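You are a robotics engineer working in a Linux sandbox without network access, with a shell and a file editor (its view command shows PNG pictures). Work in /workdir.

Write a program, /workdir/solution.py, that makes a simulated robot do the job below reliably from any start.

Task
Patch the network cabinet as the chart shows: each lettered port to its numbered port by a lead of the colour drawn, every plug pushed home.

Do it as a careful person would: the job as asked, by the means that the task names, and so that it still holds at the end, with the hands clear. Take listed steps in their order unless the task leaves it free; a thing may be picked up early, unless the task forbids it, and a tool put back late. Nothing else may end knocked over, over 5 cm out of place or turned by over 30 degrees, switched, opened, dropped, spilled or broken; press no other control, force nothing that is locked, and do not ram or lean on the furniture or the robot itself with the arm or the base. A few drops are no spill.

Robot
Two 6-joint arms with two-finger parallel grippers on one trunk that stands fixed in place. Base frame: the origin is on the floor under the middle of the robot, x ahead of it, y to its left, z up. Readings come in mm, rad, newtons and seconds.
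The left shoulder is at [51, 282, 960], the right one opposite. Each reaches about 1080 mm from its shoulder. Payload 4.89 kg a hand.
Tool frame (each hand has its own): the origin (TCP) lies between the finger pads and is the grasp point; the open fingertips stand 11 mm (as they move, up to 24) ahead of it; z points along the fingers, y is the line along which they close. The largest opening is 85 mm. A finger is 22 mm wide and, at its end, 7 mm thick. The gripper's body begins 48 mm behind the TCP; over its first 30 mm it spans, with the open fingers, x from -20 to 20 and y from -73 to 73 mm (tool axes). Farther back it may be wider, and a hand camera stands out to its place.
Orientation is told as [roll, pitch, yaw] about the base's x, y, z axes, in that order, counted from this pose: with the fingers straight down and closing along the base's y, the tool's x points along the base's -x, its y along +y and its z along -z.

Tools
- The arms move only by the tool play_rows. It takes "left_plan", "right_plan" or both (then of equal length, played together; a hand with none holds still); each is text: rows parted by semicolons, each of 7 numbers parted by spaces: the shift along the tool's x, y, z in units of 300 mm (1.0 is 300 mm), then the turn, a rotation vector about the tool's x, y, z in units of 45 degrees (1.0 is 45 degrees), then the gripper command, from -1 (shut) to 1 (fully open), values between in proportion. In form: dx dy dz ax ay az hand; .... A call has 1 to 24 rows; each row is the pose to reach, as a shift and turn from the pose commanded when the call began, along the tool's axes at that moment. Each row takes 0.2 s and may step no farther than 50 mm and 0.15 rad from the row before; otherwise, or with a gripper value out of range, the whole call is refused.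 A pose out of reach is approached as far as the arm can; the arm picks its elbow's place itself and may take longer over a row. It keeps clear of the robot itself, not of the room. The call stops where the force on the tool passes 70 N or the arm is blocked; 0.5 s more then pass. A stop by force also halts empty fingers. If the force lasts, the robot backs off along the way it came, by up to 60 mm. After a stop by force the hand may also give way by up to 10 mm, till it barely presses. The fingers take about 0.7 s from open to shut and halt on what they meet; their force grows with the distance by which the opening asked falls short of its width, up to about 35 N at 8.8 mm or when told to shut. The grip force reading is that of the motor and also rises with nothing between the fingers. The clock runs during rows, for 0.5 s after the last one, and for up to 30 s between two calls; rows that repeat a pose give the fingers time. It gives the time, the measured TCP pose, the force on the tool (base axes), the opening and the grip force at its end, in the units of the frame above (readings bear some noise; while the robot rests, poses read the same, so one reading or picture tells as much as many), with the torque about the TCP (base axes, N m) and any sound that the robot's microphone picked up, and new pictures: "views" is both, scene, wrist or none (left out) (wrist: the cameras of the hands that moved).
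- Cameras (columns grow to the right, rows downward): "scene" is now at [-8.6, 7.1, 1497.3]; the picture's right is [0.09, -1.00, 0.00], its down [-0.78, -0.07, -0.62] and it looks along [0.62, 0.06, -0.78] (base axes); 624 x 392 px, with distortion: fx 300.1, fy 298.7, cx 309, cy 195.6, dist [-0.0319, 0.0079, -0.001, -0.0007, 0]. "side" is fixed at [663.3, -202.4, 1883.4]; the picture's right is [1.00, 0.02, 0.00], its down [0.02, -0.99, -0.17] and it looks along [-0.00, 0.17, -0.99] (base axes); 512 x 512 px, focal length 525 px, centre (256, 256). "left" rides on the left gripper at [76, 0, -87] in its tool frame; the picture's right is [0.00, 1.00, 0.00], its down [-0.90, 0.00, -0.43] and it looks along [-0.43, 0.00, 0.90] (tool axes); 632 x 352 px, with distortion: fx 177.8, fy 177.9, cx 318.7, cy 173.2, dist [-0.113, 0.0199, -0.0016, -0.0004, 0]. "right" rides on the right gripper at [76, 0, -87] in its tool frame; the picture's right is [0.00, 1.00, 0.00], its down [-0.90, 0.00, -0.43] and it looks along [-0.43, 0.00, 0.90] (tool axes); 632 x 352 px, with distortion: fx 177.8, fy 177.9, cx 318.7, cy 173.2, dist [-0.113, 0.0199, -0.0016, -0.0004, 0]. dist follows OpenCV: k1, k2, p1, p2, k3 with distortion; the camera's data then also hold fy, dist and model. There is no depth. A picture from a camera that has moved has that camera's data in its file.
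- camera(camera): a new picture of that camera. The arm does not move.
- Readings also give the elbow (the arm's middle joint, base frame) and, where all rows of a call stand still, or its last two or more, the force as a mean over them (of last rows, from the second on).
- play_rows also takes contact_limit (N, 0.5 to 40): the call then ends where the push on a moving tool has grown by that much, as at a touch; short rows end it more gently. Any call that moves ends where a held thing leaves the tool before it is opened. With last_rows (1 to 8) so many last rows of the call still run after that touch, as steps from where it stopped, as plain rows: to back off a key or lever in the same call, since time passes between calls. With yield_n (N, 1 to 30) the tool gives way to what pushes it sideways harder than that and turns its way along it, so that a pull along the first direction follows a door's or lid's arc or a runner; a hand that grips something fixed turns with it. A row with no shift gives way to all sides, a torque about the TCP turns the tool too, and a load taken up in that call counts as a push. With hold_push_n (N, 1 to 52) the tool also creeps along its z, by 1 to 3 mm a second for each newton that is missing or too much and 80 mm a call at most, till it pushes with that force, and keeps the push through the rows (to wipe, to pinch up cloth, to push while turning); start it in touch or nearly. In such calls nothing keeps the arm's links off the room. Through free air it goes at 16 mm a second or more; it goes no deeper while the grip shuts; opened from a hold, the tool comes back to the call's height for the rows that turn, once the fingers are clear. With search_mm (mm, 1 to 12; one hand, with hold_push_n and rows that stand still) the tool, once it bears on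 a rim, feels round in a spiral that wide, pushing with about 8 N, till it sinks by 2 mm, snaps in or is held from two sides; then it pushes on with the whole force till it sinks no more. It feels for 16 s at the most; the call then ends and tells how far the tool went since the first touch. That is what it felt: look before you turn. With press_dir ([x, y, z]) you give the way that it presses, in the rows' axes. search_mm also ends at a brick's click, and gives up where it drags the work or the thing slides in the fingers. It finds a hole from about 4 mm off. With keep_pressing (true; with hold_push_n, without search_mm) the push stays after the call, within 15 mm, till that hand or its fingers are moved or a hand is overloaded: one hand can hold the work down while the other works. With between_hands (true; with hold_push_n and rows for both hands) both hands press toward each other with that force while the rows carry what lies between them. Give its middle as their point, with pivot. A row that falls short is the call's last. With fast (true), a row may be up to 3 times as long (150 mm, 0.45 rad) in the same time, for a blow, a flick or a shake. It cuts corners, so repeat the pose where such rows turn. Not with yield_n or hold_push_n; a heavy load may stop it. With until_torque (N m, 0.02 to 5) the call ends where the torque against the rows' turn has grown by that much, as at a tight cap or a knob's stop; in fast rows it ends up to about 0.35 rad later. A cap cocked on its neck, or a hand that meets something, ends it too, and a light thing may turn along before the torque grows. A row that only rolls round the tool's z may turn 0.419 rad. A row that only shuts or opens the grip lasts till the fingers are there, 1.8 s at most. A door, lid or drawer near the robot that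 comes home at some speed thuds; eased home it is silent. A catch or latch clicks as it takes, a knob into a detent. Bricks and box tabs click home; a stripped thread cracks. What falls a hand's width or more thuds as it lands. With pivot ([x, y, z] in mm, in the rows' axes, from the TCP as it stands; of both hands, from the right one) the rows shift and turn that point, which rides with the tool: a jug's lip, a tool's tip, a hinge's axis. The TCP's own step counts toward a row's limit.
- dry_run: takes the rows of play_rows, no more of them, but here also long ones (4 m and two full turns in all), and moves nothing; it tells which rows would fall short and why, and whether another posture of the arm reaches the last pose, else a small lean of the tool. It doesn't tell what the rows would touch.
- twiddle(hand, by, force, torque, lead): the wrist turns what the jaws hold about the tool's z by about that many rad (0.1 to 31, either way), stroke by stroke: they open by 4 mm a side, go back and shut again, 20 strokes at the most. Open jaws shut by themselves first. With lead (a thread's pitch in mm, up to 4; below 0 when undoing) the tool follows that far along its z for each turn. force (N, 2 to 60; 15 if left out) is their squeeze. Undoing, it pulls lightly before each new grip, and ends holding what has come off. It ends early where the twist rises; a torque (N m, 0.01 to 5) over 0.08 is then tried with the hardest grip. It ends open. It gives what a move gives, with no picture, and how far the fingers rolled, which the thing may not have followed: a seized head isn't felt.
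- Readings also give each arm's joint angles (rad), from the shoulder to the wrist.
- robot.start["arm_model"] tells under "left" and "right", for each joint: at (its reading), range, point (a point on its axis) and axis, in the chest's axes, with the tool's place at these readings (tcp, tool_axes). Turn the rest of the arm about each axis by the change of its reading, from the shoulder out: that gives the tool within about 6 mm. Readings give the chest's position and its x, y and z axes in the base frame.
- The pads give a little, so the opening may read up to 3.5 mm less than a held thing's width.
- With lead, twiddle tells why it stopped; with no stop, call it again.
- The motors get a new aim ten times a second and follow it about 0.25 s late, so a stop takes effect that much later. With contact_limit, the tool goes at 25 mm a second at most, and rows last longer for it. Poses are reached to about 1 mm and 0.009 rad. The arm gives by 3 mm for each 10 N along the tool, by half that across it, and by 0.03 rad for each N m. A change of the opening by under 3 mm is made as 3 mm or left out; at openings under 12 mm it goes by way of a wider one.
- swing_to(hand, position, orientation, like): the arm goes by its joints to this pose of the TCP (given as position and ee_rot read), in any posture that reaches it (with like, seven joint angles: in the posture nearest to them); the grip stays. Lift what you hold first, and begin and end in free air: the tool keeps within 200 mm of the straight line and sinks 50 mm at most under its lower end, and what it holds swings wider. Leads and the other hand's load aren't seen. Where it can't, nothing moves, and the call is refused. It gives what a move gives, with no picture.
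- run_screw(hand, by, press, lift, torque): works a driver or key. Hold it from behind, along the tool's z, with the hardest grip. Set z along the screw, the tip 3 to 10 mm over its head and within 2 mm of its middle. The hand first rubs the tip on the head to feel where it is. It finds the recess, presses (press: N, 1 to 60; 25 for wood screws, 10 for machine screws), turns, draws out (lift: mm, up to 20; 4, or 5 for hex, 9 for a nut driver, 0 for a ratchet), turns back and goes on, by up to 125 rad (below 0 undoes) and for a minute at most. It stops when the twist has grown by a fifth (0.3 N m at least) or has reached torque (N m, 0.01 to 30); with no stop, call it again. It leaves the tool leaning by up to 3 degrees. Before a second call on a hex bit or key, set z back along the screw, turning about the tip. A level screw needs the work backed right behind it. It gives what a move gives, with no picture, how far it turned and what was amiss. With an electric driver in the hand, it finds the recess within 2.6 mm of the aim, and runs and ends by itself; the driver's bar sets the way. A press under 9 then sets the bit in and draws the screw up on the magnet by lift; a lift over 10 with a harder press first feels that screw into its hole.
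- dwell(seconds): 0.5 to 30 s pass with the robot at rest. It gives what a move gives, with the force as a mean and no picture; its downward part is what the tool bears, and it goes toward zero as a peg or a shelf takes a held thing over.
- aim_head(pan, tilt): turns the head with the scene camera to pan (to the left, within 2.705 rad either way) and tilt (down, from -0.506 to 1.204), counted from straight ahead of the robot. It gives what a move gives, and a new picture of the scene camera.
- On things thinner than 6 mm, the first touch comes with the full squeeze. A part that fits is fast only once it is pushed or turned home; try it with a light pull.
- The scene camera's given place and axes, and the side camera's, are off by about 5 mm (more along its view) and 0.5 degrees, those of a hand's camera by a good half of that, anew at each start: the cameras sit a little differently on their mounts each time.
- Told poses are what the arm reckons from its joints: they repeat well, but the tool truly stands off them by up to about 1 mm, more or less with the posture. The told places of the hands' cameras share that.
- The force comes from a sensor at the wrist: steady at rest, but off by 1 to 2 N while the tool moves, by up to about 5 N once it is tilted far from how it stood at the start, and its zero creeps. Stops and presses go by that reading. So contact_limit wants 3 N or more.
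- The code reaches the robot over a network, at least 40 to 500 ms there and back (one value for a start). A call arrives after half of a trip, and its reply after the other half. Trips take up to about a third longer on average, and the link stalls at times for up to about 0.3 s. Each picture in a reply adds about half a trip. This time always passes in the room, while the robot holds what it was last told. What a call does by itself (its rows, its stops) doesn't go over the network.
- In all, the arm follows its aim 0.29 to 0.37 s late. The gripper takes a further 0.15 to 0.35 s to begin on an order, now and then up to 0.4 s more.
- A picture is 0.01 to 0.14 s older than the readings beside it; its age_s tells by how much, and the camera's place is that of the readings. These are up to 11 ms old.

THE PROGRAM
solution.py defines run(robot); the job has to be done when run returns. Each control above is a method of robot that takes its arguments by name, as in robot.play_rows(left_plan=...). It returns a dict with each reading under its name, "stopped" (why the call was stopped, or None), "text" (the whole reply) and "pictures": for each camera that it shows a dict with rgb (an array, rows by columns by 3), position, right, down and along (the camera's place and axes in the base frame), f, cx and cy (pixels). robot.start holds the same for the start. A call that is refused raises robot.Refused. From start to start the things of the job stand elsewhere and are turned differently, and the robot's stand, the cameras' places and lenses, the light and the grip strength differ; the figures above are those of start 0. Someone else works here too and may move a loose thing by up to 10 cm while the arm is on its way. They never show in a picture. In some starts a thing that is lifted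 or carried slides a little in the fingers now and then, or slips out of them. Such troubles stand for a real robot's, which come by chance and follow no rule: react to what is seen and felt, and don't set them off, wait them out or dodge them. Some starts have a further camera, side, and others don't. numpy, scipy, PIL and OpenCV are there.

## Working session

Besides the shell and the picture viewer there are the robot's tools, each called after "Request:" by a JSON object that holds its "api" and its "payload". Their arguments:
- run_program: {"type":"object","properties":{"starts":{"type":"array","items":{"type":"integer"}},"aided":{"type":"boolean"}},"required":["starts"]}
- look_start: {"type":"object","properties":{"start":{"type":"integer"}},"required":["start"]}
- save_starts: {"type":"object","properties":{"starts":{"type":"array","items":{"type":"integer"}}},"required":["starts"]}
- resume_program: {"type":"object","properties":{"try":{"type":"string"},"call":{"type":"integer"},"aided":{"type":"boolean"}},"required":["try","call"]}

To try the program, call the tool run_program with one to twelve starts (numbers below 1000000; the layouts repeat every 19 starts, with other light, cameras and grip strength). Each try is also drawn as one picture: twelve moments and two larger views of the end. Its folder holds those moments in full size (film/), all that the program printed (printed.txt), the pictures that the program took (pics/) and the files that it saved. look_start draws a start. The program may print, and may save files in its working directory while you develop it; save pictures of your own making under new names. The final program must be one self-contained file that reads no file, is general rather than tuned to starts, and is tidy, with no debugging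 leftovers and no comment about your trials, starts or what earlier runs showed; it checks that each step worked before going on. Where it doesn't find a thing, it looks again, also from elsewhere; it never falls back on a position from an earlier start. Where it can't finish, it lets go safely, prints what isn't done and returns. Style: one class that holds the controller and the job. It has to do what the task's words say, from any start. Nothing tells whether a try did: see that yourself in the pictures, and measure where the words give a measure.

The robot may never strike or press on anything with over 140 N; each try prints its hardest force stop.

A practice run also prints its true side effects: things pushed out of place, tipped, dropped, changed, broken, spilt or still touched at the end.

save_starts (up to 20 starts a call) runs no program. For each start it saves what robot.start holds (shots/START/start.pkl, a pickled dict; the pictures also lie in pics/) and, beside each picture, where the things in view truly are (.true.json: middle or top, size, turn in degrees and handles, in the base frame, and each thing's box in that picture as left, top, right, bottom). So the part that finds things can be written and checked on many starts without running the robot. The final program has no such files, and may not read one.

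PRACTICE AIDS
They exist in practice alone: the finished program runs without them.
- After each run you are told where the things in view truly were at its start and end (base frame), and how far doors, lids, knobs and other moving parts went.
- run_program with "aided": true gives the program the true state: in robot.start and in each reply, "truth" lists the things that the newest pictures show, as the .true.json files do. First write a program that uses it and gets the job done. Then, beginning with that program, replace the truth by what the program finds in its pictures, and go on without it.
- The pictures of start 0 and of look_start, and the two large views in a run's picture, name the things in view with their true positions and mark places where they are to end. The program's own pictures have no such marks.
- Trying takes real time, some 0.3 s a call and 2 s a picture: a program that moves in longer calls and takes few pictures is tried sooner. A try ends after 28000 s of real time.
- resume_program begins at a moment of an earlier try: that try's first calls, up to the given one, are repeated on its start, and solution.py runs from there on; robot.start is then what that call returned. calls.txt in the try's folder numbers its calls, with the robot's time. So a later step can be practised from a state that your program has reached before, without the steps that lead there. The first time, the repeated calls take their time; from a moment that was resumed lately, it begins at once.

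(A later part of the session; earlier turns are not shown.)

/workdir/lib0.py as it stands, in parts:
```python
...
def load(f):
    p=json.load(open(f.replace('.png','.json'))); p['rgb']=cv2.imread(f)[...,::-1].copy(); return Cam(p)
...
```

View /workdir/v/a.png

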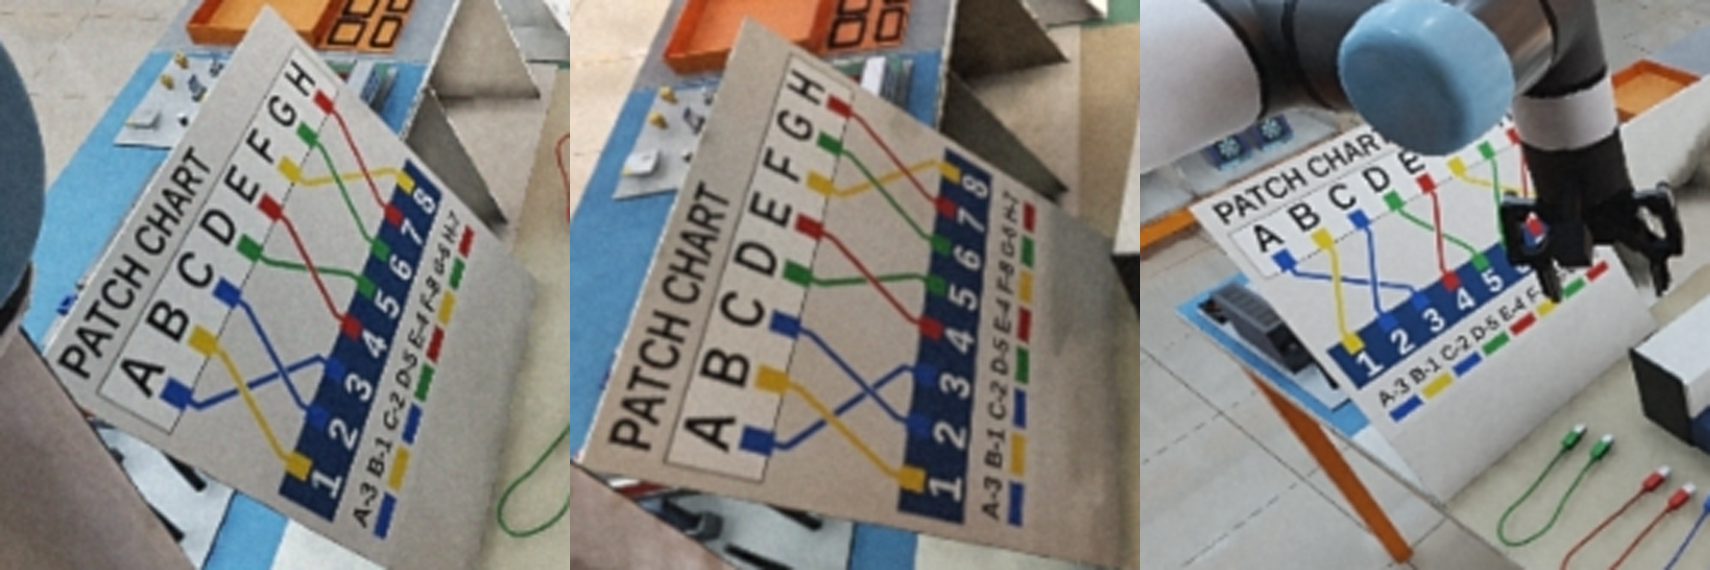

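```bash
cd /workdir; mkdir -p src; cat > src/p0_head.py <<'E'
"""Patch a network cabinet as its chart shows.

The head camera reads the chart.  The right hand's camera finds the cabinet, its ports and the
leads, and the right hand plugs the leads in one by one, lower port first.  Lengths are in mm.
"""
from itertools import combinations, permutations
from types import SimpleNamespace

import cv2
import numpy as np
from scipy import ndimage
from scipy.optimize import least_squares, linear_sum_assignment
from scipy.spatial.transform import Rotation

COLOURS = ("red", "green", "blue", "yellow")
RED, GREEN, BLUE, YELLOW = range(4)
LETTERS = "ABCDEFGH"
UP = np.array([0.0, 0.0, 1.0])
TOOL_DOWN = np.diag([-1.0, 1.0, -1.0])
USUAL_BENCH_HEIGHT = 745.0      # only seeds the search; the bench is then measured

# The cabinet's frame: origin on the bench under the middle of the lower face, x into the
# cabinet, y along the rows toward port 1, z up.  Ports 0-7 are numbered, 8-15 lettered.
PITCH = 30.0
PORTS = np.array([[back, (3.5 - column) * PITCH, height]
                  for back, height in ((0.0, 35.0), (65.0, 90.0)) for column in range(8)])
SWITCH_BOX = np.array([[0.0, -150.0, 0.0], [65.0, 150.0, 63.0]])
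PANEL_BOX = np.array([[65.0, -155.0, 0.0], [160.0, 155.0, 123.0]])

# A plug's frame: origin in the middle of its coloured boot, x toward its pale nose, z up.
BOOT = np.array([[-12.0, -7.0, -6.0], [12.0, 7.0, 6.0]])
NOSE = np.array([[12.0, -5.8, -4.0], [26.5, 5.8, 4.0]])
RELIEF = np.array([[-22.0, -3.0, -3.0], [-12.0, 3.0, 3.0]])

E
cat > src/p1_geom.py <<'E'

# ---------------------------------------------------------------- geometry and pictures

def turn(axis, angle):
    return Rotation.from_euler(axis, angle).as_matrix()


def wrap(angle):
    return (angle + np.pi) % (2 * np.pi) - np.pi


def heading_of(vector):
    return np.arctan2(vector[1], vector[0])


def ramp(value, low, high):
    return np.clip((value - low) / (high - low), 0.0, 1.0)


def grid(xs, ys, zs):
    return np.array(np.meshgrid(xs, ys, zs, indexing="ij"), float).reshape(3, -1).T


def corners(box):
    return grid(*box.T)


def tool_axes(heading, lean=0.0):
    """Fingers down, the camera looking along the heading, fingertips leaning that way."""
    return turn("z", heading) @ turn("y", -lean) @ TOOL_DOWN


def make_view(picture, mount=np.zeros(6)):
    """A picture with its camera model and soft colour masks; mount corrects the camera's seat."""
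    u, _, vt = np.linalg.svd(np.array([picture[k] for k in ("right", "down", "along")], float))
    rgb = np.asarray(picture["rgb"], np.float32)
    r, g, b = np.moveaxis(rgb, 2, 0)
    level = rgb.max(2) + 10
    masks = np.array([ramp((r - np.maximum(g, b) - 0.5 * np.maximum(g - b, 0)) / level, 0.22, 0.52),
                      ramp((g - np.maximum(r, b)) / level, 0.12, 0.38),
                      ramp((b - np.maximum(r, g)) / level, 0.08, 0.38),
                      ramp((np.minimum(r, g) - b) / level, 0.30, 0.54)])
    view = SimpleNamespace(
        told=(np.array(picture["position"], float), u @ vt), rgb=rgb, masks=masks,
        K=np.array([[picture["f"], 0, picture["cx"]],
                    [0, picture.get("fy", picture["f"]), picture["cy"]], [0, 0, 1.0]]),
        dist=np.array(picture.get("dist", np.zeros(5)), float))
    return seated(view, mount)


def seated(view, mount):
    """The view with its camera shifted and turned by mount, in the camera's own axes."""
    position, axes = view.told
    view.position = position + mount[:3] @ axes
    view.axes = Rotation.from_rotvec(mount[3:]).as_matrix() @ axes
    return view


def project(view, points):
    local = (np.asarray(points, float) - view.position) @ view.axes.T
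    depth = np.maximum(local[..., 2], 1e-3)
    x, y = np.clip(local[..., 0] / depth, -4, 4), np.clip(local[..., 1] / depth, -4, 4)
    k1, k2, p1, p2, k3 = view.dist
    r2 = x * x + y * y
    gain = np.maximum(1 + r2 * (k1 + r2 * (k2 + r2 * k3)), 0.5)
    column = x * gain + 2 * p1 * x * y + p2 * (r2 + 2 * x * x)
    row = y * gain + p1 * (r2 + 2 * y * y) + 2 * p2 * x * y
    return np.stack([column, row], -1) * np.diag(view.K)[:2] + view.K[:2, 2]


def on_level(view, pixels, height):
    """Where the rays through the pixels meet a horizontal plane."""
    flat = cv2.undistortPointsIter(np.asarray(pixels, float).reshape(-1, 1, 2), view.K, view.dist,
                                   None, None, (cv2.TERM_CRITERIA_COUNT, 30, 0)).reshape(-1, 2)
    rays = np.c_[flat, np.ones(len(flat))] @ view.axes
    return view.position + rays * ((height - view.position[2]) / np.minimum(rays[:, 2:], -1e-3))


def sample(image, pixels, outside=0.0):
    return ndimage.map_coordinates(image, [pixels[..., 1], pixels[..., 0]], order=1, cval=outside)


def peaks(image, size, least):
    """Pixels (column, row) of the local maxima, the highest first."""
    rows, columns = np.nonzero((image >= ndimage.maximum_filter(image, size)) & (image > least))
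    order = np.argsort(-image[rows, columns])
    return np.c_[columns, rows][order].astype(float)


def placed(points, origins, headings):
    """The points of a level model at each origin and heading: origins x headings x points x 3."""
    return origins[:, None, None] + np.einsum("hij,pj->hpi", turn("z", headings[:, None]), points)

E
cat > src/p2_chart.py <<'E'

# ---------------------------------------------------------------- the chart

def rows_of_eight(view):
    """Level, evenly spaced rows of eight colour patches, as (colours, end points)."""
    smooth = np.array([cv2.GaussianBlur(mask, (0, 0), 1.5) for mask in view.masks])
    thick = np.array([cv2.GaussianBlur(mask, (0, 0), 2.6) for mask in view.masks])
    pixels = np.vstack([peaks(np.where(s > 0.5, t, 0), 7, 0.3) for s, t in zip(smooth, thick)])
    spots = on_level(view, pixels, view.position[2] - 500)
    first, last = np.triu_indices(len(spots), 1)
    span = np.linalg.norm(pixels[first] - pixels[last], axis=1)
    first, last = (index[(span > 60) & (span < 400)] for index in (first, last))
    steps = np.linspace(0, 7, 15)[:, None] / 7
    along = project(view, spots[first, None] * (1 - steps) + spots[last, None] * steps)
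    strength = np.array([sample(mask, along) for mask in smooth])
    patches, gaps = strength.max(0)[:, ::2], strength.max(0)[:, 1::2]
    colours = strength.argmax(0)[:, ::2]
    score = patches.mean(1) + patches.min(1) - 0.5 * gaps.mean(1)
    varied = (np.diff(colours) != 0).sum(1) >= 3
    return [(colours[i], spots[[first[i], last[i]]]) for i in np.argsort(-score)
            if varied[i] and patches[i].min() > 0.3][:40]


def follow_lines(view, top, legend, colours):
    """The numbered port that each letter's line runs to, and how clearly the worst line shows."""
    flat = [(point - view.position)[:2] for point in (*top, *legend)]
    to_level = cv2.getPerspectiveTransform(np.float32([[0, 0], [7, 0], [0, 1], [7, 1]]),
                                           np.float32(flat))
    steps = np.linspace(0.05, 0.95, 24)
    cover = np.zeros((8, 8))
    for letter, number in np.ndindex(8, 8):
        line = np.c_[letter + (number - letter) * steps, LINE_TOP + (LINE_FOOT - LINE_TOP) * steps]
        band = line[:, None] + np.linspace(-0.15, 0.15, 7)[:, None] * [1.0, 0.0]
        level = cv2.perspectiveTransform(band, to_level)
        points = view.position + np.dstack([level, np.full(level.shape[:2], -500.0)])
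        cover[letter, number] = sample(view.masks[colours[letter]], project(view, points)).max(1).mean()
    letters, numbers = linear_sum_assignment(-cover)
    return numbers, cover[letters, numbers].min()


def read_chart(view):
    """The chart's (letter, number, colour) triples, counted from 0, or None if it isn't clear.

    The patches under the letters and the legend's swatches show the same colours in the same
    order; together they frame the lines.
    """
    best, clearest = None, 0.4
    for (colours, one), (other_colours, other) in combinations(rows_of_eight(view), 2):
        if np.dot(one[1] - one[0], other[1] - other[0]) < 0:
            other, other_colours = other[::-1], other_colours[::-1]
        along, other_along = one[1] - one[0], other[1] - other[0]
        apart = np.cross(along, other[0] - one[0])[2] / (along @ along)
        if (np.any(colours != other_colours) or abs(apart) < 0.2
                or abs(heading_of(along) - heading_of(other_along)) % np.pi > 0.1):
            continue
        top, legend = one, other
        if along @ along < other_along @ other_along:
            top, legend, apart = other, one, -apart
        if apart > 0:
            top, legend, colours = top[::-1], legend[::-1], colours[::-1]
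        numbers, clarity = follow_lines(view, top, legend, colours)
        if clarity > clearest:
            best, clearest = list(zip(range(8), numbers.tolist(), colours.tolist())), clarity
    return best

E
cat > src/p3_cab.py <<'E'

# ---------------------------------------------------------------- the cabinet

def find_cabinet(views, bench):
    """Rough (origin, heading) of the cabinet: a long blue top next to a higher white one."""
    across = np.linspace(-135, 135, 10)
    blue_top = grid([10, 30, 48], across, [SWITCH_BOX[1, 2]])
    white_top = grid([78, 112, 146], across, [PANEL_BOX[1, 2]])
    around = np.vstack([grid([-70], across[::2], [0]), grid([10, 30, 48], [-185, 185], [63]),
                        grid([80, 112, 146], [-180, 180], [123])])

    def score(origins, headings):
        total, seen = 0.0, 0.0
        for view in views:
            blue = cv2.GaussianBlur(ramp(view.masks[BLUE], 0.1, 0.5), (0, 0), 1.0)
            high, low = view.rgb.max(2), view.rgb.min(2)
            white = ramp(low / (high + 1), 0.7, 0.85) * ramp(high, 80, 130)
            black = ramp(high, 70, 50) * (1 - blue)
            parts = []
            for image, points in ((blue, blue_top), (white, white_top), (blue, around)):
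                pixels = project(view, placed(points - [30, 0, 63], origins, headings))
                weight = 1 - sample(black, pixels, 1.0)
                parts.append(((sample(image, pixels) * weight).sum(-1), weight.sum(-1)))
            total, seen = total + np.array(parts)[:, 0], seen + np.array(parts)[:, 1]
        blue, white, spill = total / (seen + 3)
        return blue * white - spill

    rows, columns = np.nonzero(cv2.blur(views[0].masks[BLUE], (5, 5)) > 0.4)
    middles = on_level(views[0], np.c_[columns, rows], bench + SWITCH_BOX[1, 2])
    middles = middles[(np.linalg.norm(middles[:, :2] - [700, 0], axis=1) < 500)]
    if not len(middles):
        return None
    middles = np.unique(np.round(middles / [15, 15, 1]), axis=0) * [15, 15, 1]
    headings = np.radians(np.arange(0, 360, 8.0))
    for _ in range(2):
        scores = score(middles, headings)
        i, j = np.unravel_index(scores.argmax(), scores.shape)
        good = scores[i, j] > 0.4
        weights = np.maximum(scores - scores[i, j] + 0.04, 0)
        middle, heading = middles[i], headings[j]
        if len(headings) < 20:
            middle = weights.sum(1) @ middles / weights.sum()
            heading = weights.sum(0) @ headings / weights.sum()
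        middles = middle + grid(np.arange(-24, 25, 4), np.arange(-24, 25, 4), [0])
        headings = heading + np.radians(np.arange(-8, 9, 2.0))
    return (middle - turn("z", heading) @ [30, 0, 63], wrap(heading)) if good else None

E
cat >> src/p0_head.py <<'E'
# Where the chart's lines bend, from the letters' patches (0) to the legend's swatches (1).
LINE_TOP, LINE_FOOT = 0.10, 0.52

E
cat > build.sh <<'E'
#!/bin/bash
cd /workdir; cat src/p[0-8]*.py > vis.py; cat src/p*.py > final.py
E
chmod +x build.sh; ./build.sh
cat > t1.py <<'E'
from vis import *
import pickle,time
out=[]
for s in range(19):
    d=pickle.load(open(f'shots/{s}/start.pkl','rb'))
    V=[make_view(d['pictures'][k]) for k in ('scene','right','left')]
    t=time.time(); c=find_cabinet(V,745); t1=time.time(); ch=read_chart(V[0]); t2=time.time()
    print(s,None if c is None else (c[0].round(),np.degrees(c[1]).round()),'%.1f %.1f'%(t1-t,t2-t1),ch and ' '.join(f'{LETTERS[a]}{b+1}{COLOURS[k][0]}' for a,b,k in ch),len(rows_of_eight(V[0])))
    v=make_view(d['pictures']['side']); im=cv2.resize(v.rgb[...,::-1].astype(np.uint8),None,fx=1.5,fy=1.5)
    if c:
        for box in (SWITCH_BOX,PANEL_BOX):
            P=(project(v,c[0]+corners(box)@turn('z',c[1]).T)+.5)*1.5
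            for a,b in combinations(range(8),2):
                if a^b in (1,2,4): cv2.line(im,tuple(P[a].astype(int)),tuple(P[b].astype(int)),(255,0,255),1)
        x,y=P.mean(0).astype(int); im=np.pad(im,((200,200),(200,200),(0,0)))[y+50:y+350,x+50:x+350]; out.append(im)
while len(out)%5: out.append(out[0]*0)
cv2.imwrite('v/a.png',np.vstack([np.hstack(out[i:i+5]) for i in range(0,len(out),5)]))
E
python3 t1.py
```

```text
0 (array([681.,  52., 745.]), np.float64(88.0)) 0.5 0.0 None 8
1 (array([661.,  47., 745.]), np.float64(98.0)) 0.4 0.0 None 12
2 (array([621.,   9., 745.]), np.float64(86.0)) 0.4 0.0 None 8
3 (array([654.,  91., 745.]), np.float64(101.0)) 0.3 0.0 None 14
4 (array([648., -29., 745.]), np.float64(102.0)) 0.4 0.0 None 16
5 (array([633., -41., 745.]), np.float64(47.0)) 0.3 0.0 None 1
6 (array([636., -73., 745.]), np.float64(93.0)) 0.3 0.0 None 7
7 (array([695., -18., 745.]), np.float64(55.0)) 0.5 0.0 None 10
8 (array([610.,  71., 745.]), np.float64(94.0)) 0.3 0.0 None 13
9 (array([661.,  59., 745.]), np.float64(105.0)) 0.2 0.0 None 8
10 (array([675., -84., 745.]), np.float64(71.0)) 0.4 0.0 None 1
11 (array([624., -78., 745.]), np.float64(81.0)) 0.5 0.0 None 24
12 (array([721., -42., 745.]), np.float64(53.0)) 0.4 0.0 None 9
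13 (array([649., -34., 745.]), np.float64(94.0)) 0.3 0.0 None 10
14 (array([677., -82., 745.]), np.float64(46.0)) 0.4 0.0 None 1
15 (array([625.,  10., 745.]), np.float64(84.0)) 0.3 0.0 None 5
16 (array([626.,   2., 745.]), np.float64(76.0)) 0.4 0.0 None 19
17 (array([632., -78., 745.]), np.float64(84.0)) 0.4 0.0 None 14
18 (array([624.,  27., 745.]), np.float64(85.0)) 0.3 0.0 None 6
```

View /workdir/v/a.png

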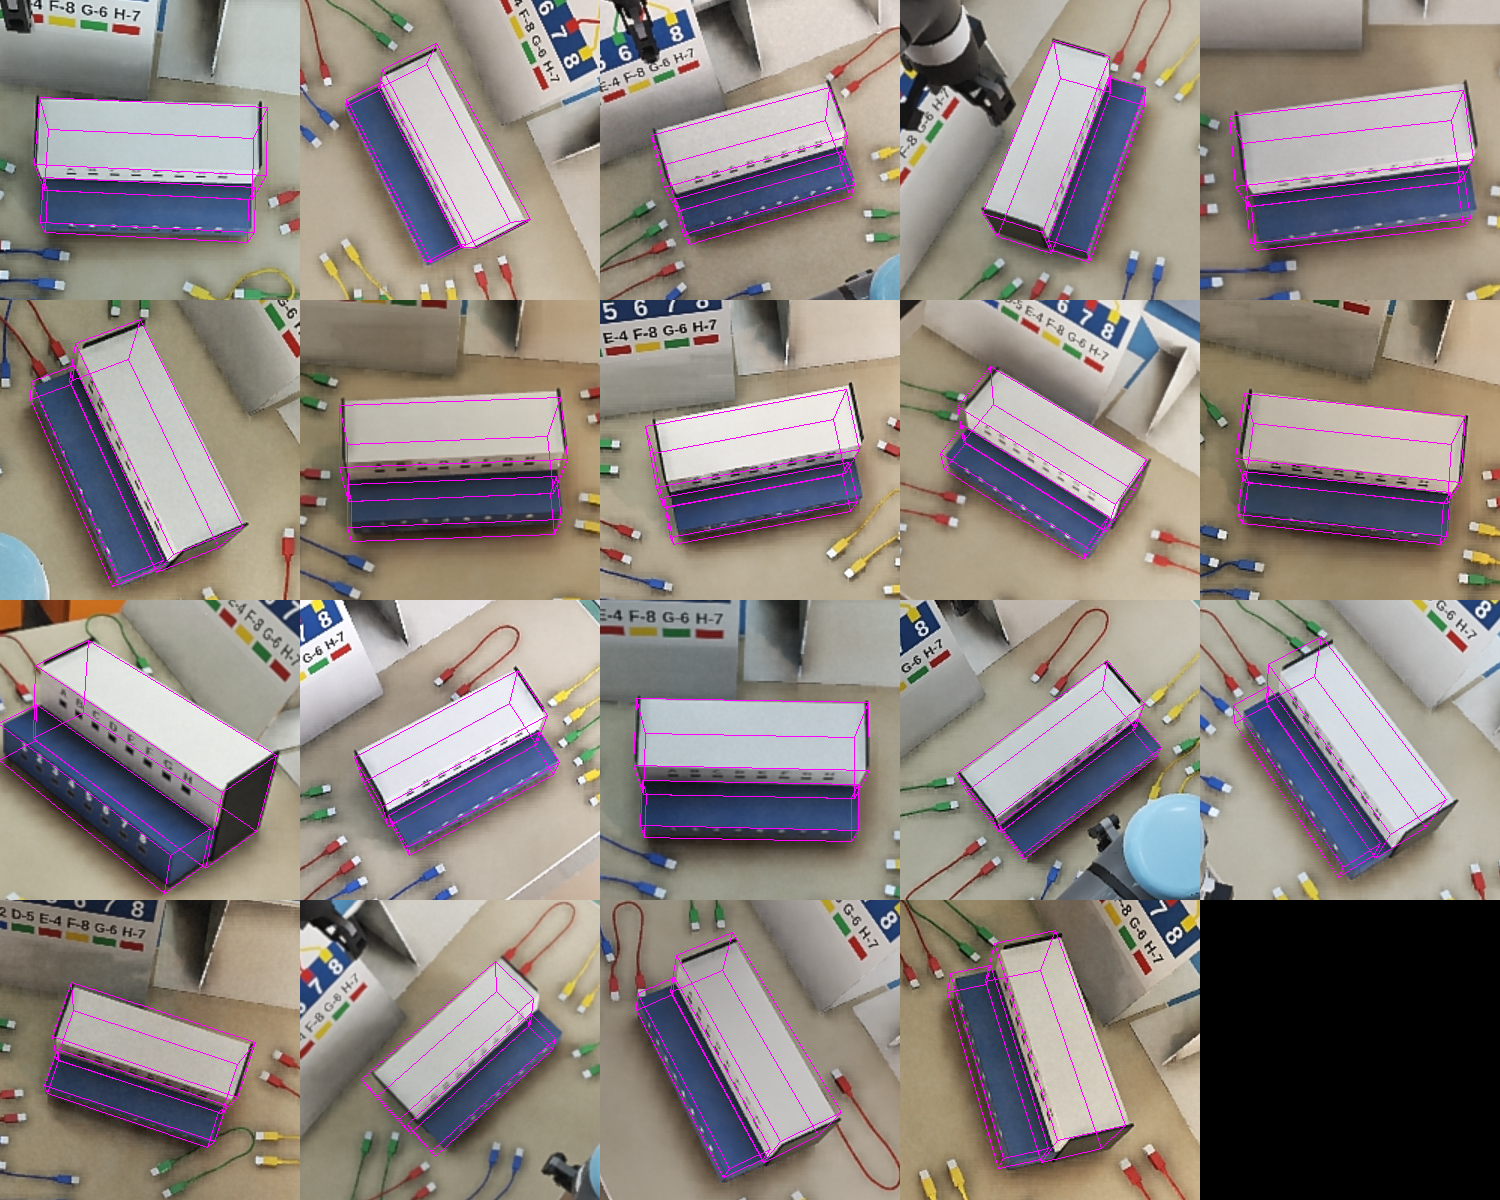

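```bash
cd /workdir; cat > t2.py <<'E'
from vis import *
import pickle,time
out=[]
for s in (0,13,15):
    d=pickle.load(open(f'shots/{s}/start.pkl','rb'))
    v=make_view(d['pictures']['scene']); im=cv2.resize(v.rgb[...,::-1].astype(np.uint8),None,fx=2.5,fy=2.5)
    R=rows_of_eight(v); print(s,[(''.join('rgby'[k] for k in c),np.degrees(heading_of(e[1]-e[0])).round(1),np.linalg.norm(e[1]-e[0]).round()) for c,e in R])
    for c,e in R:
        P=(project(v,e)+.5)*2.5; cv2.line(im,tuple(P[0].astype(int)),tuple(P[1].astype(int)),(255,0,255),1)
    out.append(im[150:750,100:700])
cv2.imwrite('v/a.png',np.hstack(out))
E
python3 t2.py | sed 's/np.float64//g'
```

```text
0 [('rgyrgbyb', (173.2), (347.0)), ('rgyrgbyb', (173.4), (252.0)), ('gbrbbbby', (173.6), (163.0)), ('gbbrbbby', (173.5), (206.0)), ('rgbbbbby', (173.7), (248.0)), ('rbbgbbbb', (177.2), (195.0)), ('rggrbbbb', (175.3), (304.0)), ('gbbrbbbb', (-179.3), (200.0))]
13 [('rgyrgbyb', (-176.1), (333.0)), ('rgyrgbyb', (-175.9), (245.0)), ('ybbrggry', (4.5), (282.0)), ('gbrbbbby', (-175.5), (161.0)), ('rbbgbbbb', (-173.0), (187.0)), ('gbbrbbby', (-175.6), (203.0)), ('brbbgbby', (7.1), (191.0)), ('bbbbbgry', (8.7), (272.0)), ('rgbbbbby', (-175.5), (241.0)), ('gbbrbbbb', (-169.8), (193.0))]
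15 [('rgyrgbyb', (-176.5), (346.0)), ('gbrbbbby', (-176.6), (166.0)), ('rgyrgbyb', (-177.0), (251.0)), ('gbbrbbby', (-176.9), (206.0)), ('rgbbbbby', (-176.4), (249.0))]
```

View /workdir/v/a.png

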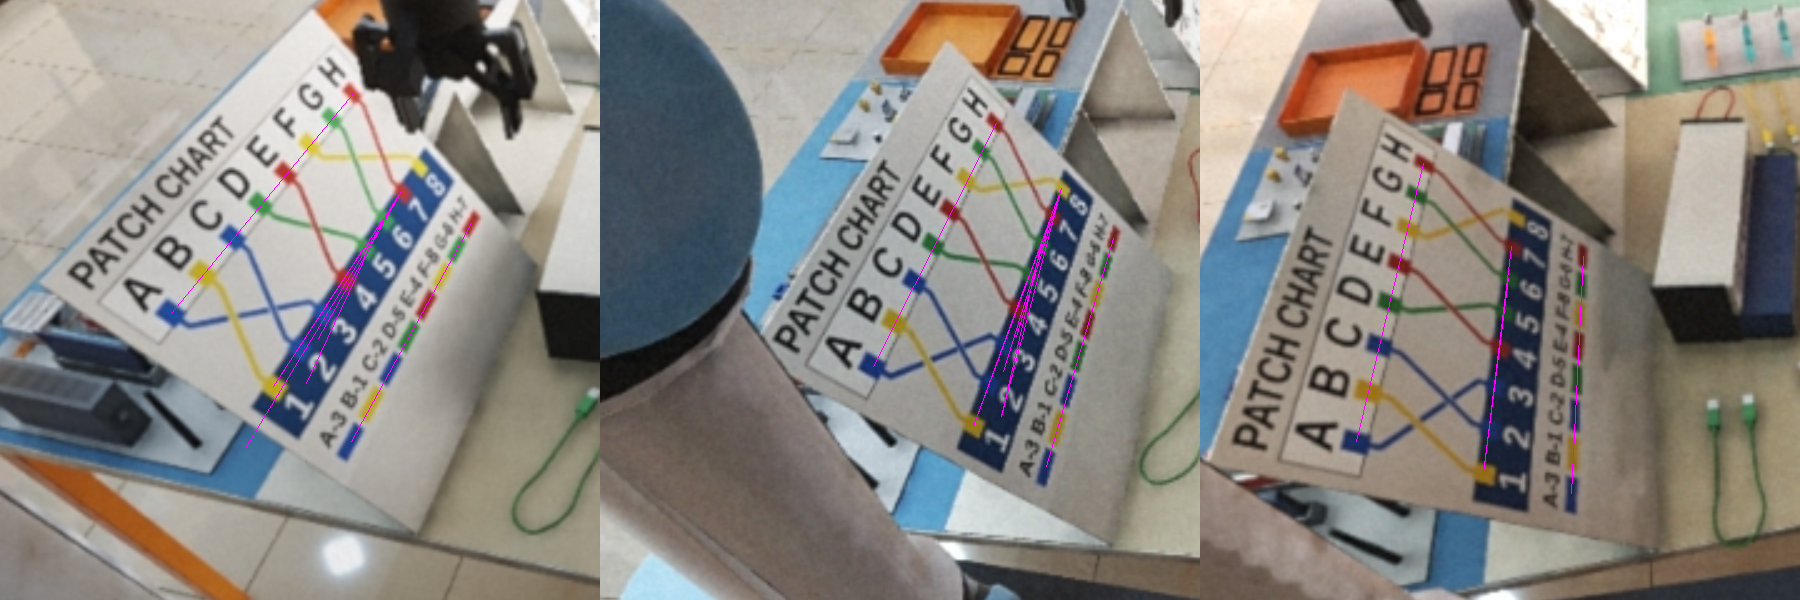

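```bash
cd /workdir; cat > t2.py <<'E'
from vis import *
import pickle,time
out=[]
for s in (0,13,15):
    d=pickle.load(open(f'shots/{s}/start.pkl','rb'))
    v=make_view(d['pictures']['scene'])
    R=[e[::-1] for c,e in rows_of_eight(v) if ''.join('rgby'[k] for k in c)=='rgyrgbyb']
    top,leg=R
    al=top[1]-top[0]; print(np.cross(al,leg[0]-top[0])[2]/(al@al))
    flat=[(p-v.position)[:2] for p in (*top,*leg)]
    H=cv2.getPerspectiveTransform(np.float32([[0,0],[7,0],[0,1],[7,1]]),np.float32(flat))
    a,b=np.meshgrid(np.arange(450)/50-1,np.arange(420)/300-0.2)
    L=cv2.perspectiveTransform(np.dstack([a,b]),H); uv=project(v,v.position+np.dstack([L,a*0-500])).astype(np.float32)
    im=cv2.remap(v.rgb[...,::-1].astype(np.uint8),uv[...,0],uv[...,1],cv2.INTER_CUBIC)
    for t in np.arange(0,1.01,.1): cv2.line(im,(0,int(t*300+60)),(25,int(t*300+60)),(255,0,255))
    out.append(im)
cv2.imwrite('v/a.png',np.hstack(out))
E
python3 t2.py | sed 's/np.float64//g'
```

```text
-0.6321771739772194
-0.5248397818438602
-0.5209558100796353
```

View /workdir/v/a.png

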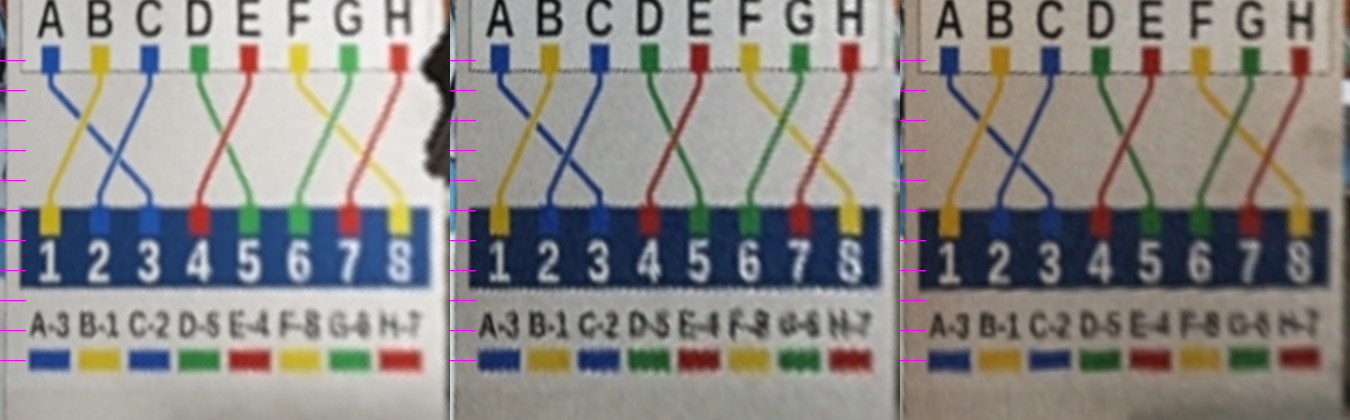

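```bash
cd /workdir; sed -i 's/LINE_TOP, LINE_FOOT = 0.10, 0.52/LINE_TOP, LINE_FOOT = 0.085, 0.455/' src/p0_head.py
python3 - <<'E'
s=open('src/p2_chart.py').read()
s=s.replace("abs(heading_of(along) - heading_of(other_along)) % np.pi > 0.1","abs(wrap(heading_of(along) - heading_of(other_along))) > 0.1")
open('src/p2_chart.py','w').write(s)
E
cat > src/p6_arm.py <<'E'

# ---------------------------------------------------------------- the arm

def arm_pose(model, joints):
    """The tool's place and axes in the chest's frame, and their derivatives by the joints."""
    place, axes, pivots = np.zeros(3), np.eye(3), []
    for point, axis, change in zip(model.point, model.axis, joints - model.at):
        pivots.append((place + axes @ point, axes @ axis))
        spin = cv2.Rodrigues(axis * change)[0]
        place, axes = place + axes @ (point - spin @ point), axes @ spin
    tcp = place + axes @ model.tcp
    points, directions = np.array(pivots).transpose(1, 2, 0)
    jacobian = np.vstack([np.cross(directions, tcp[:, None] - points, axis=0), 200 * directions])
    return tcp, axes @ model.tool_axes, jacobian


def solve_arm(model, joints, position, axes):
    """Joint angles for a tool pose, going on from the given ones; None if out of easy reach."""
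    for _ in range(40):
        tcp, reached, jacobian = arm_pose(model, joints)
        error = np.r_[position - model.chest - tcp, 200 * cv2.Rodrigues(axes @ reached.T)[0][:, 0]]
        if np.linalg.norm(error) < 0.5:
            joints = np.r_[joints[:-1], wrap(joints[-1])]
            inside = np.all((joints >= model.low) & (joints <= model.high))
            return joints if inside else None
        step = jacobian.T @ np.linalg.solve(jacobian @ jacobian.T + 25 * np.eye(6), error)
        joints = joints + step * min(1.0, 0.5 / np.abs(step).max())
        joints[ELBOW] = max(joints[ELBOW], 0.1)
    return None


def make_arm_model(start, hand):
    told = {key: np.array(value, float) for key, value in start["arm_model"][hand].items()}
    margin = np.where(told["range"][:, 0] < told["range"][:, 1], 0.06, 0.0)
    low, high = told["range"][:, 0] + margin, told["range"][:, 1] - margin
    low[ELBOW] = 0.2
    return SimpleNamespace(at=told["at"], point=told["point"], axis=told["axis"], tcp=told["tcp"],
                           tool_axes=told["tool_axes"].T, low=low, high=high,
                           chest=np.array(start["chest position"], float))

E
sed -i 's/^TOOL_DOWN = .*/&\nELBOW = 3/' src/p0_head.py
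./build.sh; cat > t2.py <<'E'
from vis import *
import pickle,time,json,glob
cabs={}
for s in range(19):
    d=pickle.load(open(f'shots/{s}/start.pkl','rb'))
    V=[make_view(d['pictures'][k]) for k in ('scene','right','left')]
    o,h=cabs[s]=find_cabinet(V,742); ch=read_chart(V[0])
    m=make_arm_model(d,'right'); Q=turn('z',h)
    def el(p,R):
        j=solve_arm(m,m.at,p,R); return '--' if j is None else '%.2f'%j[3]
    ports=[el(o+Q@PORTS[k]+tool_axes(h,l)@[15,0,-19],tool_axes(h,l)) for l in (0,0.2,0.35) for k in (7,15)]
    th={}
    for f in glob.glob(f'shots/{s}/pics/*.true.json'):
        for t in json.load(open(f))['things']:
            if 'plug' in t['name']: th[tuple(t['centre'])]=t
    print(s,ch and ''.join(f'{b+1}{COLOURS[k][0]}' for a,b,k in ch),ports)
pickle.dump(cabs,open('cabs.pkl','wb'))
E
python3 t2.py | sed 's/np.float64//g'
```

```text
0 None ['0.81', '0.45', '0.97', '0.72', '1.07', '0.86']
1 None ['0.86', '0.60', '0.98', '0.79', '1.05', '0.90']
2 None ['1.21', '0.99', '1.34', '1.15', '1.42', '1.25']
3 None ['0.72', '0.38', '0.86', '0.64', '0.94', '0.76']
4 None ['1.11', '0.96', '1.17', '1.05', '1.21', '1.12']
5 None ['1.50', '1.23', '1.67', '1.44', '1.78', '1.56']
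6 None ['1.28', '1.12', '1.36', '1.23', '1.41', '1.30']
7 None ['1.18', '0.86', '1.37', '1.11', '1.49', '1.25']
8 None ['1.04', '0.79', '1.17', '0.97', '1.25', '1.08']
9 None ['0.78', '0.53', '0.88', '0.71', '0.94', '0.80']
10 None ['1.26', '1.03', '1.40', '1.20', '1.49', '1.31']
11 None ['1.40', '1.20', '1.50', '1.34', '1.57', '1.43']
12 None ['1.14', '0.79', '1.33', '1.05', '1.45', '1.20']
13 None ['1.15', '0.98', '1.25', '1.10', '1.30', '1.18']
14 None ['1.42', '1.14', '1.59', '1.35', '1.70', '1.48']
15 None ['1.21', '0.97', '1.34', '1.14', '1.42', '1.25']
16 None ['1.27', '1.02', '1.41', '1.20', '1.51', '1.32']
17 None ['1.34', '1.16', '1.45', '1.29', '1.51', '1.38']
18 None ['1.16', '0.91', '1.29', '1.09', '1.38', '1.20']
```

```bash
cd /workdir; cat > t3.py <<'E'
from vis import *
import vis,pickle
f=vis.follow_lines
def g(*a):
    r=f(*a); print('   ',r,a[3]); return r
vis.follow_lines=g
for s in (0,13):
    d=pickle.load(open(f'shots/{s}/start.pkl','rb'))
    print(read_chart(make_view(d['pictures']['scene'])))
E
python3 t3.py; grep -n LINE_ vis.py
```

```text
    (array([2, 0, 1, 4, 3, 7, 5, 6]), np.float64(0.003457828192040324)) [2 3 2 1 0 3 1 0]
None
    (array([2, 0, 1, 4, 3, 7, 5, 6]), np.float64(0.09751621633768082)) [2 3 2 1 0 3 1 0]
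None
37:LINE_TOP, LINE_FOOT = 0.085, 0.455
163:        line = np.c_[letter + (number - letter) * steps, LINE_TOP + (LINE_FOOT - LINE_TOP) * steps]
```

```bash
cd /workdir; python3 - <<'E'
s=open('src/p1_geom.py').read()
a=s.index("    masks = np.array([ramp((r"); b=s.index("    view = SimpleNamespace(")
s=s[:a]+'''    tints = np.array([r - np.maximum(g, b) - 0.5 * np.maximum(g - b, 0), g - np.maximum(r, b),
                      b - np.maximum(r, g), np.minimum(r, g) - b]) / level
    masks = np.array([ramp(tint, *limits) for tint, limits in zip(tints, TINT_RAMPS)])
'''+s[b:]
s=s.replace("rgb=rgb, masks=masks,","rgb=rgb, tints=tints, masks=masks,")
open('src/p1_geom.py','w').write(s)
s=open('src/p0_head.py').read()
s=s.replace('LETTERS =','TINT_RAMPS = ((0.22, 0.52), (0.12, 0.38), (0.08, 0.38), (0.30, 0.54))\nLETTERS =')
open('src/p0_head.py','w').write(s)
s=open('src/p2_chart.py').read()
a=s.index("    steps = np.linspace(0.05"); b=s.index("    letters, numbers = linear")
s=s[:a]+'''    steps = np.linspace(0.05, 0.95, 24)[:, None]
    cover = np.zeros((8, 8))
    for letter, colour in enumerate(colours):
        across = letter + (np.arange(8)[:, None, None] - letter) * steps + np.linspace(-0.15, 0.15, 7)
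        down = np.broadcast_to(LINE_TOP + (LINE_FOOT - LINE_TOP) * steps, across.shape)
        level = cv2.perspectiveTransform(np.c_[across.ravel(), down.ravel()][None], to_level)[0]
        pixels = project(view, view.position + np.c_[level, np.full(len(level), -500.0)])
        tint = sample(view.tints[colour], pixels).reshape(across.shape)
        cover[letter] = ramp(tint.max(2) - np.median(tint), 0.03, 0.10).mean(1)
'''+s[b:]
s=s.replace("None, 0.4","None, 0.5")
open('src/p2_chart.py','w').write(s)
E
./build.sh; sed -i 's/for s in (0,13)/for s in range(19)/; s/print(read_chart(make_view(d\[.pictures.\]\[.scene.\])))/print(s,read_chart(make_view(d["pictures"]["scene"])) is not None)/' t3.py; python3 t3.py | tr -d '\n' | sed 's/True/True\n/g; s/False/False\n/g'
```

```text
    (array([2, 0, 1, 4, 3, 7, 5, 6]), np.float64(0.8634348511695862)) [2 3 2 1 0 3 1 0]0 True
    (array([2, 0, 1, 4, 3, 7, 5, 6]), np.float64(0.875)) [2 3 2 1 0 3 1 0]1 True
    (array([2, 0, 1, 4, 3, 7, 5, 6]), np.float64(0.8745463490486145)) [2 3 2 1 0 3 1 0]2 True
    (array([2, 0, 1, 4, 3, 7, 5, 6]), np.float64(0.875)) [2 3 2 1 0 3 1 0]3 True
    (array([2, 0, 1, 4, 3, 7, 5, 6]), np.float64(0.875)) [2 3 2 1 0 3 1 0]4 True
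5 False
    (array([2, 0, 1, 4, 3, 7, 5, 6]), np.float64(0.875)) [2 3 2 1 0 3 1 0]6 True
7 False
    (array([2, 0, 1, 4, 3, 7, 5, 6]), np.float64(0.875)) [2 3 2 1 0 3 1 0]8 True
    (array([2, 0, 1, 4, 3, 7, 5, 6]), np.float64(0.8479048609733582)) [2 3 2 1 0 3 1 0]9 True
10 False
    (array([2, 0, 1, 4, 3, 7, 5, 6]), np.float64(0.9011937975883484)) [2 3 2 1 0 3 1 0]11 True
12 False
    (array([2, 0, 1, 4, 3, 7, 5, 6]), np.float64(0.875)) [2 3 2 1 0 3 1 0]13 True
14 False
    (array([2, 0, 1, 4, 3, 7, 5, 6]), np.float64(0.8376157879829407)) [2 3 2 1 0 3 1 0]15 True
    (array([2, 0, 1, 4, 3, 7, 5, 6]), np.float64(0.8988745212554932)) [2 3 2 1 0 3 1 0]16 True
    (array([2, 0, 1, 4, 3, 7, 5, 6]), np.float64(0.875)) [2 3 2 1 0 3 1 0]17 True
    (array([2, 0, 1, 4, 3, 7, 5, 6]), np.float64(0.26844969391822815)) [2 3 2 1 0 3 1 0]18 False
```

```bash
cd /workdir
cat > src/p9_job.py <<'E'

# ---------------------------------------------------------------- the controller and the job

class Patcher:
    def __init__(self, robot):
        self.robot = robot
        self.reading = robot.start
        self.arm = make_arm_model(robot.start, "right")
        self.aim = {hand: self.pose(hand) for hand in ("left", "right")}
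        self.opening = {"left": 85.0, "right": 85.0}
        self.mount = np.zeros(6)

    def pose(self, hand="right"):
        angles = self.reading[hand + "_ee_rot"]
        return np.array(self.reading[hand + "_position"], float), turn("xyz", angles) @ TOOL_DOWN

    def play(self, poses, hand="right", **options):
        """Play one call's rows and keep track of the commanded pose."""
        position, axes = self.aim[hand]
        rows = [[*(p - position) @ axes / 300, *Rotation.from_matrix(axes.T @ a).as_rotvec() / (np.pi / 4),
                 self.opening[hand] / 42.5 - 1] for p, a in poses]
        plan = ";".join(" ".join(f"{value:.5f}" for value in row) for row in rows)
        self.reading = self.robot.play_rows(**{hand + "_plan": plan}, **options)
        measured, asked = self.pose(hand), poses[-1]
        if self.reading["stopped"] or np.linalg.norm(measured[0] - asked[0]) > 15:
            self.aim[hand] = measured
        else:
            self.aim[hand] = between(asked, measured, 0.4)
        return not self.reading["stopped"]

    def move(self, *waypoints, step=48.0, hand="right", look=False):
        poses = path_rows([self.aim[hand], *waypoints], step)
        for first in range(0, len(poses), 24):
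            options = {"views": "wrist"} if look and first + 24 >= len(poses) else {}
            if not self.play(poses[first:first + 24], hand, **options):
                return False
        return True
E
cat >> src/p6_arm.py <<'E'

def tool_heading(pose):
    """The tool's heading, unwrapped so that it stays within the wrist's turning range."""
    position, axes = pose
    outward = heading_of(position - RIGHT_BASE) - 0.17
    return outward + wrap(heading_of(np.cross(axes[:, 1], UP)) - outward)


def between(start, end, share):
    """A pose on the way from one to another, turning the way that the wrist can."""
    first, last = tool_heading(start), tool_heading(end)
    near, far = turn("z", -first) @ start[1], turn("z", -last) @ end[1]
    lean = near @ cv2.Rodrigues(share * cv2.Rodrigues(near.T @ far)[0])[0]
    return start[0] + share * (end[0] - start[0]), turn("z", first + share * (last - first)) @ lean


def path_rows(waypoints, step):
    """Poses along the waypoints, each within a row's limits of the one before."""
    poses = []
    for start, end in zip(waypoints, waypoints[1:]):
        swing = np.linalg.norm(cv2.Rodrigues(start[1].T @ between(start, end, 0.1)[1])[0]) * 10
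        count = int(np.ceil(max(np.linalg.norm(end[0] - start[0]) / step, swing / 0.14, 1)))
        poses += [between(start, end, (i + 1) / count) for i in range(count)]
    return poses

E
sed -i 's/^ELBOW = 3/&\nRIGHT_BASE = np.array([60.0, -420.0, 960.0])\nCAMERA_SEAT = np.array([76.0, 0.0, -87.0])/' src/p0_head.py
cat > ex.py <<'E'
def run(robot):
    import pickle
    j=Patcher(robot); log={}
    V=[make_view(robot.start['pictures'][k]) for k in ('scene','right','left')]
    o,h=find_cabinet(V,745); Q=turn('z',h); log['cab']=(o,h)
    p,a=j.pose('left'); j.move((np.r_[p[:2],1250],a),(np.array([420,420,1350.]),a),hand='left')
    r=robot.aim_head(pan=0.6,tilt=0.75); print(read_chart(make_view(r['pictures']['scene']))==[(0,2,2),(1,0,3),(2,1,2),(3,4,1),(4,3,0),(5,7,3),(6,5,1),(7,6,0)])
    def cam(x,y,z,hd,lean):
        A=tool_axes(h+hd,lean); return o+Q@[x,y,z]-A@CAMERA_SEAT,A
    for x,y in ((-110,240),(100,240),(100,-240),(-110,-240),(-120,0)):
        for lean in np.arange(0,0.8,0.1):
            A=tool_axes(heading_of(o+Q@[x,y,0]-RIGHT_BASE),lean)
            P=(o+Q@[x,y,0]+A@CAMERA_SEAT*0-300*A[:,2]-A@CAMERA_SEAT,A)
            if solve_arm(j.arm,j.arm.at,*P) is not None: break
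        print(x,y,round(lean,1),j.move(P,look=True),end='; ')
    j.move(cam(-170,0,200,0,0.4))
    for c in ((-170,-70,130,0.5,0.55),(-170,0,120,0,0.6),(-170,70,130,-0.5,0.55),(-150,0,190,0,0.1)):
        j.move(cam(*c),look=True)
    j.opening['right']=14
    j.move(cam(-150,0,190,0,0.1),look=True)
    P=o+Q@[-100,0,0]; A=tool_axes(h)
    pickle.dump(log,open('log.pkl','wb'))
E
./build.sh; cat final.py ex.py > solution.py
```

```text
(no output)
```

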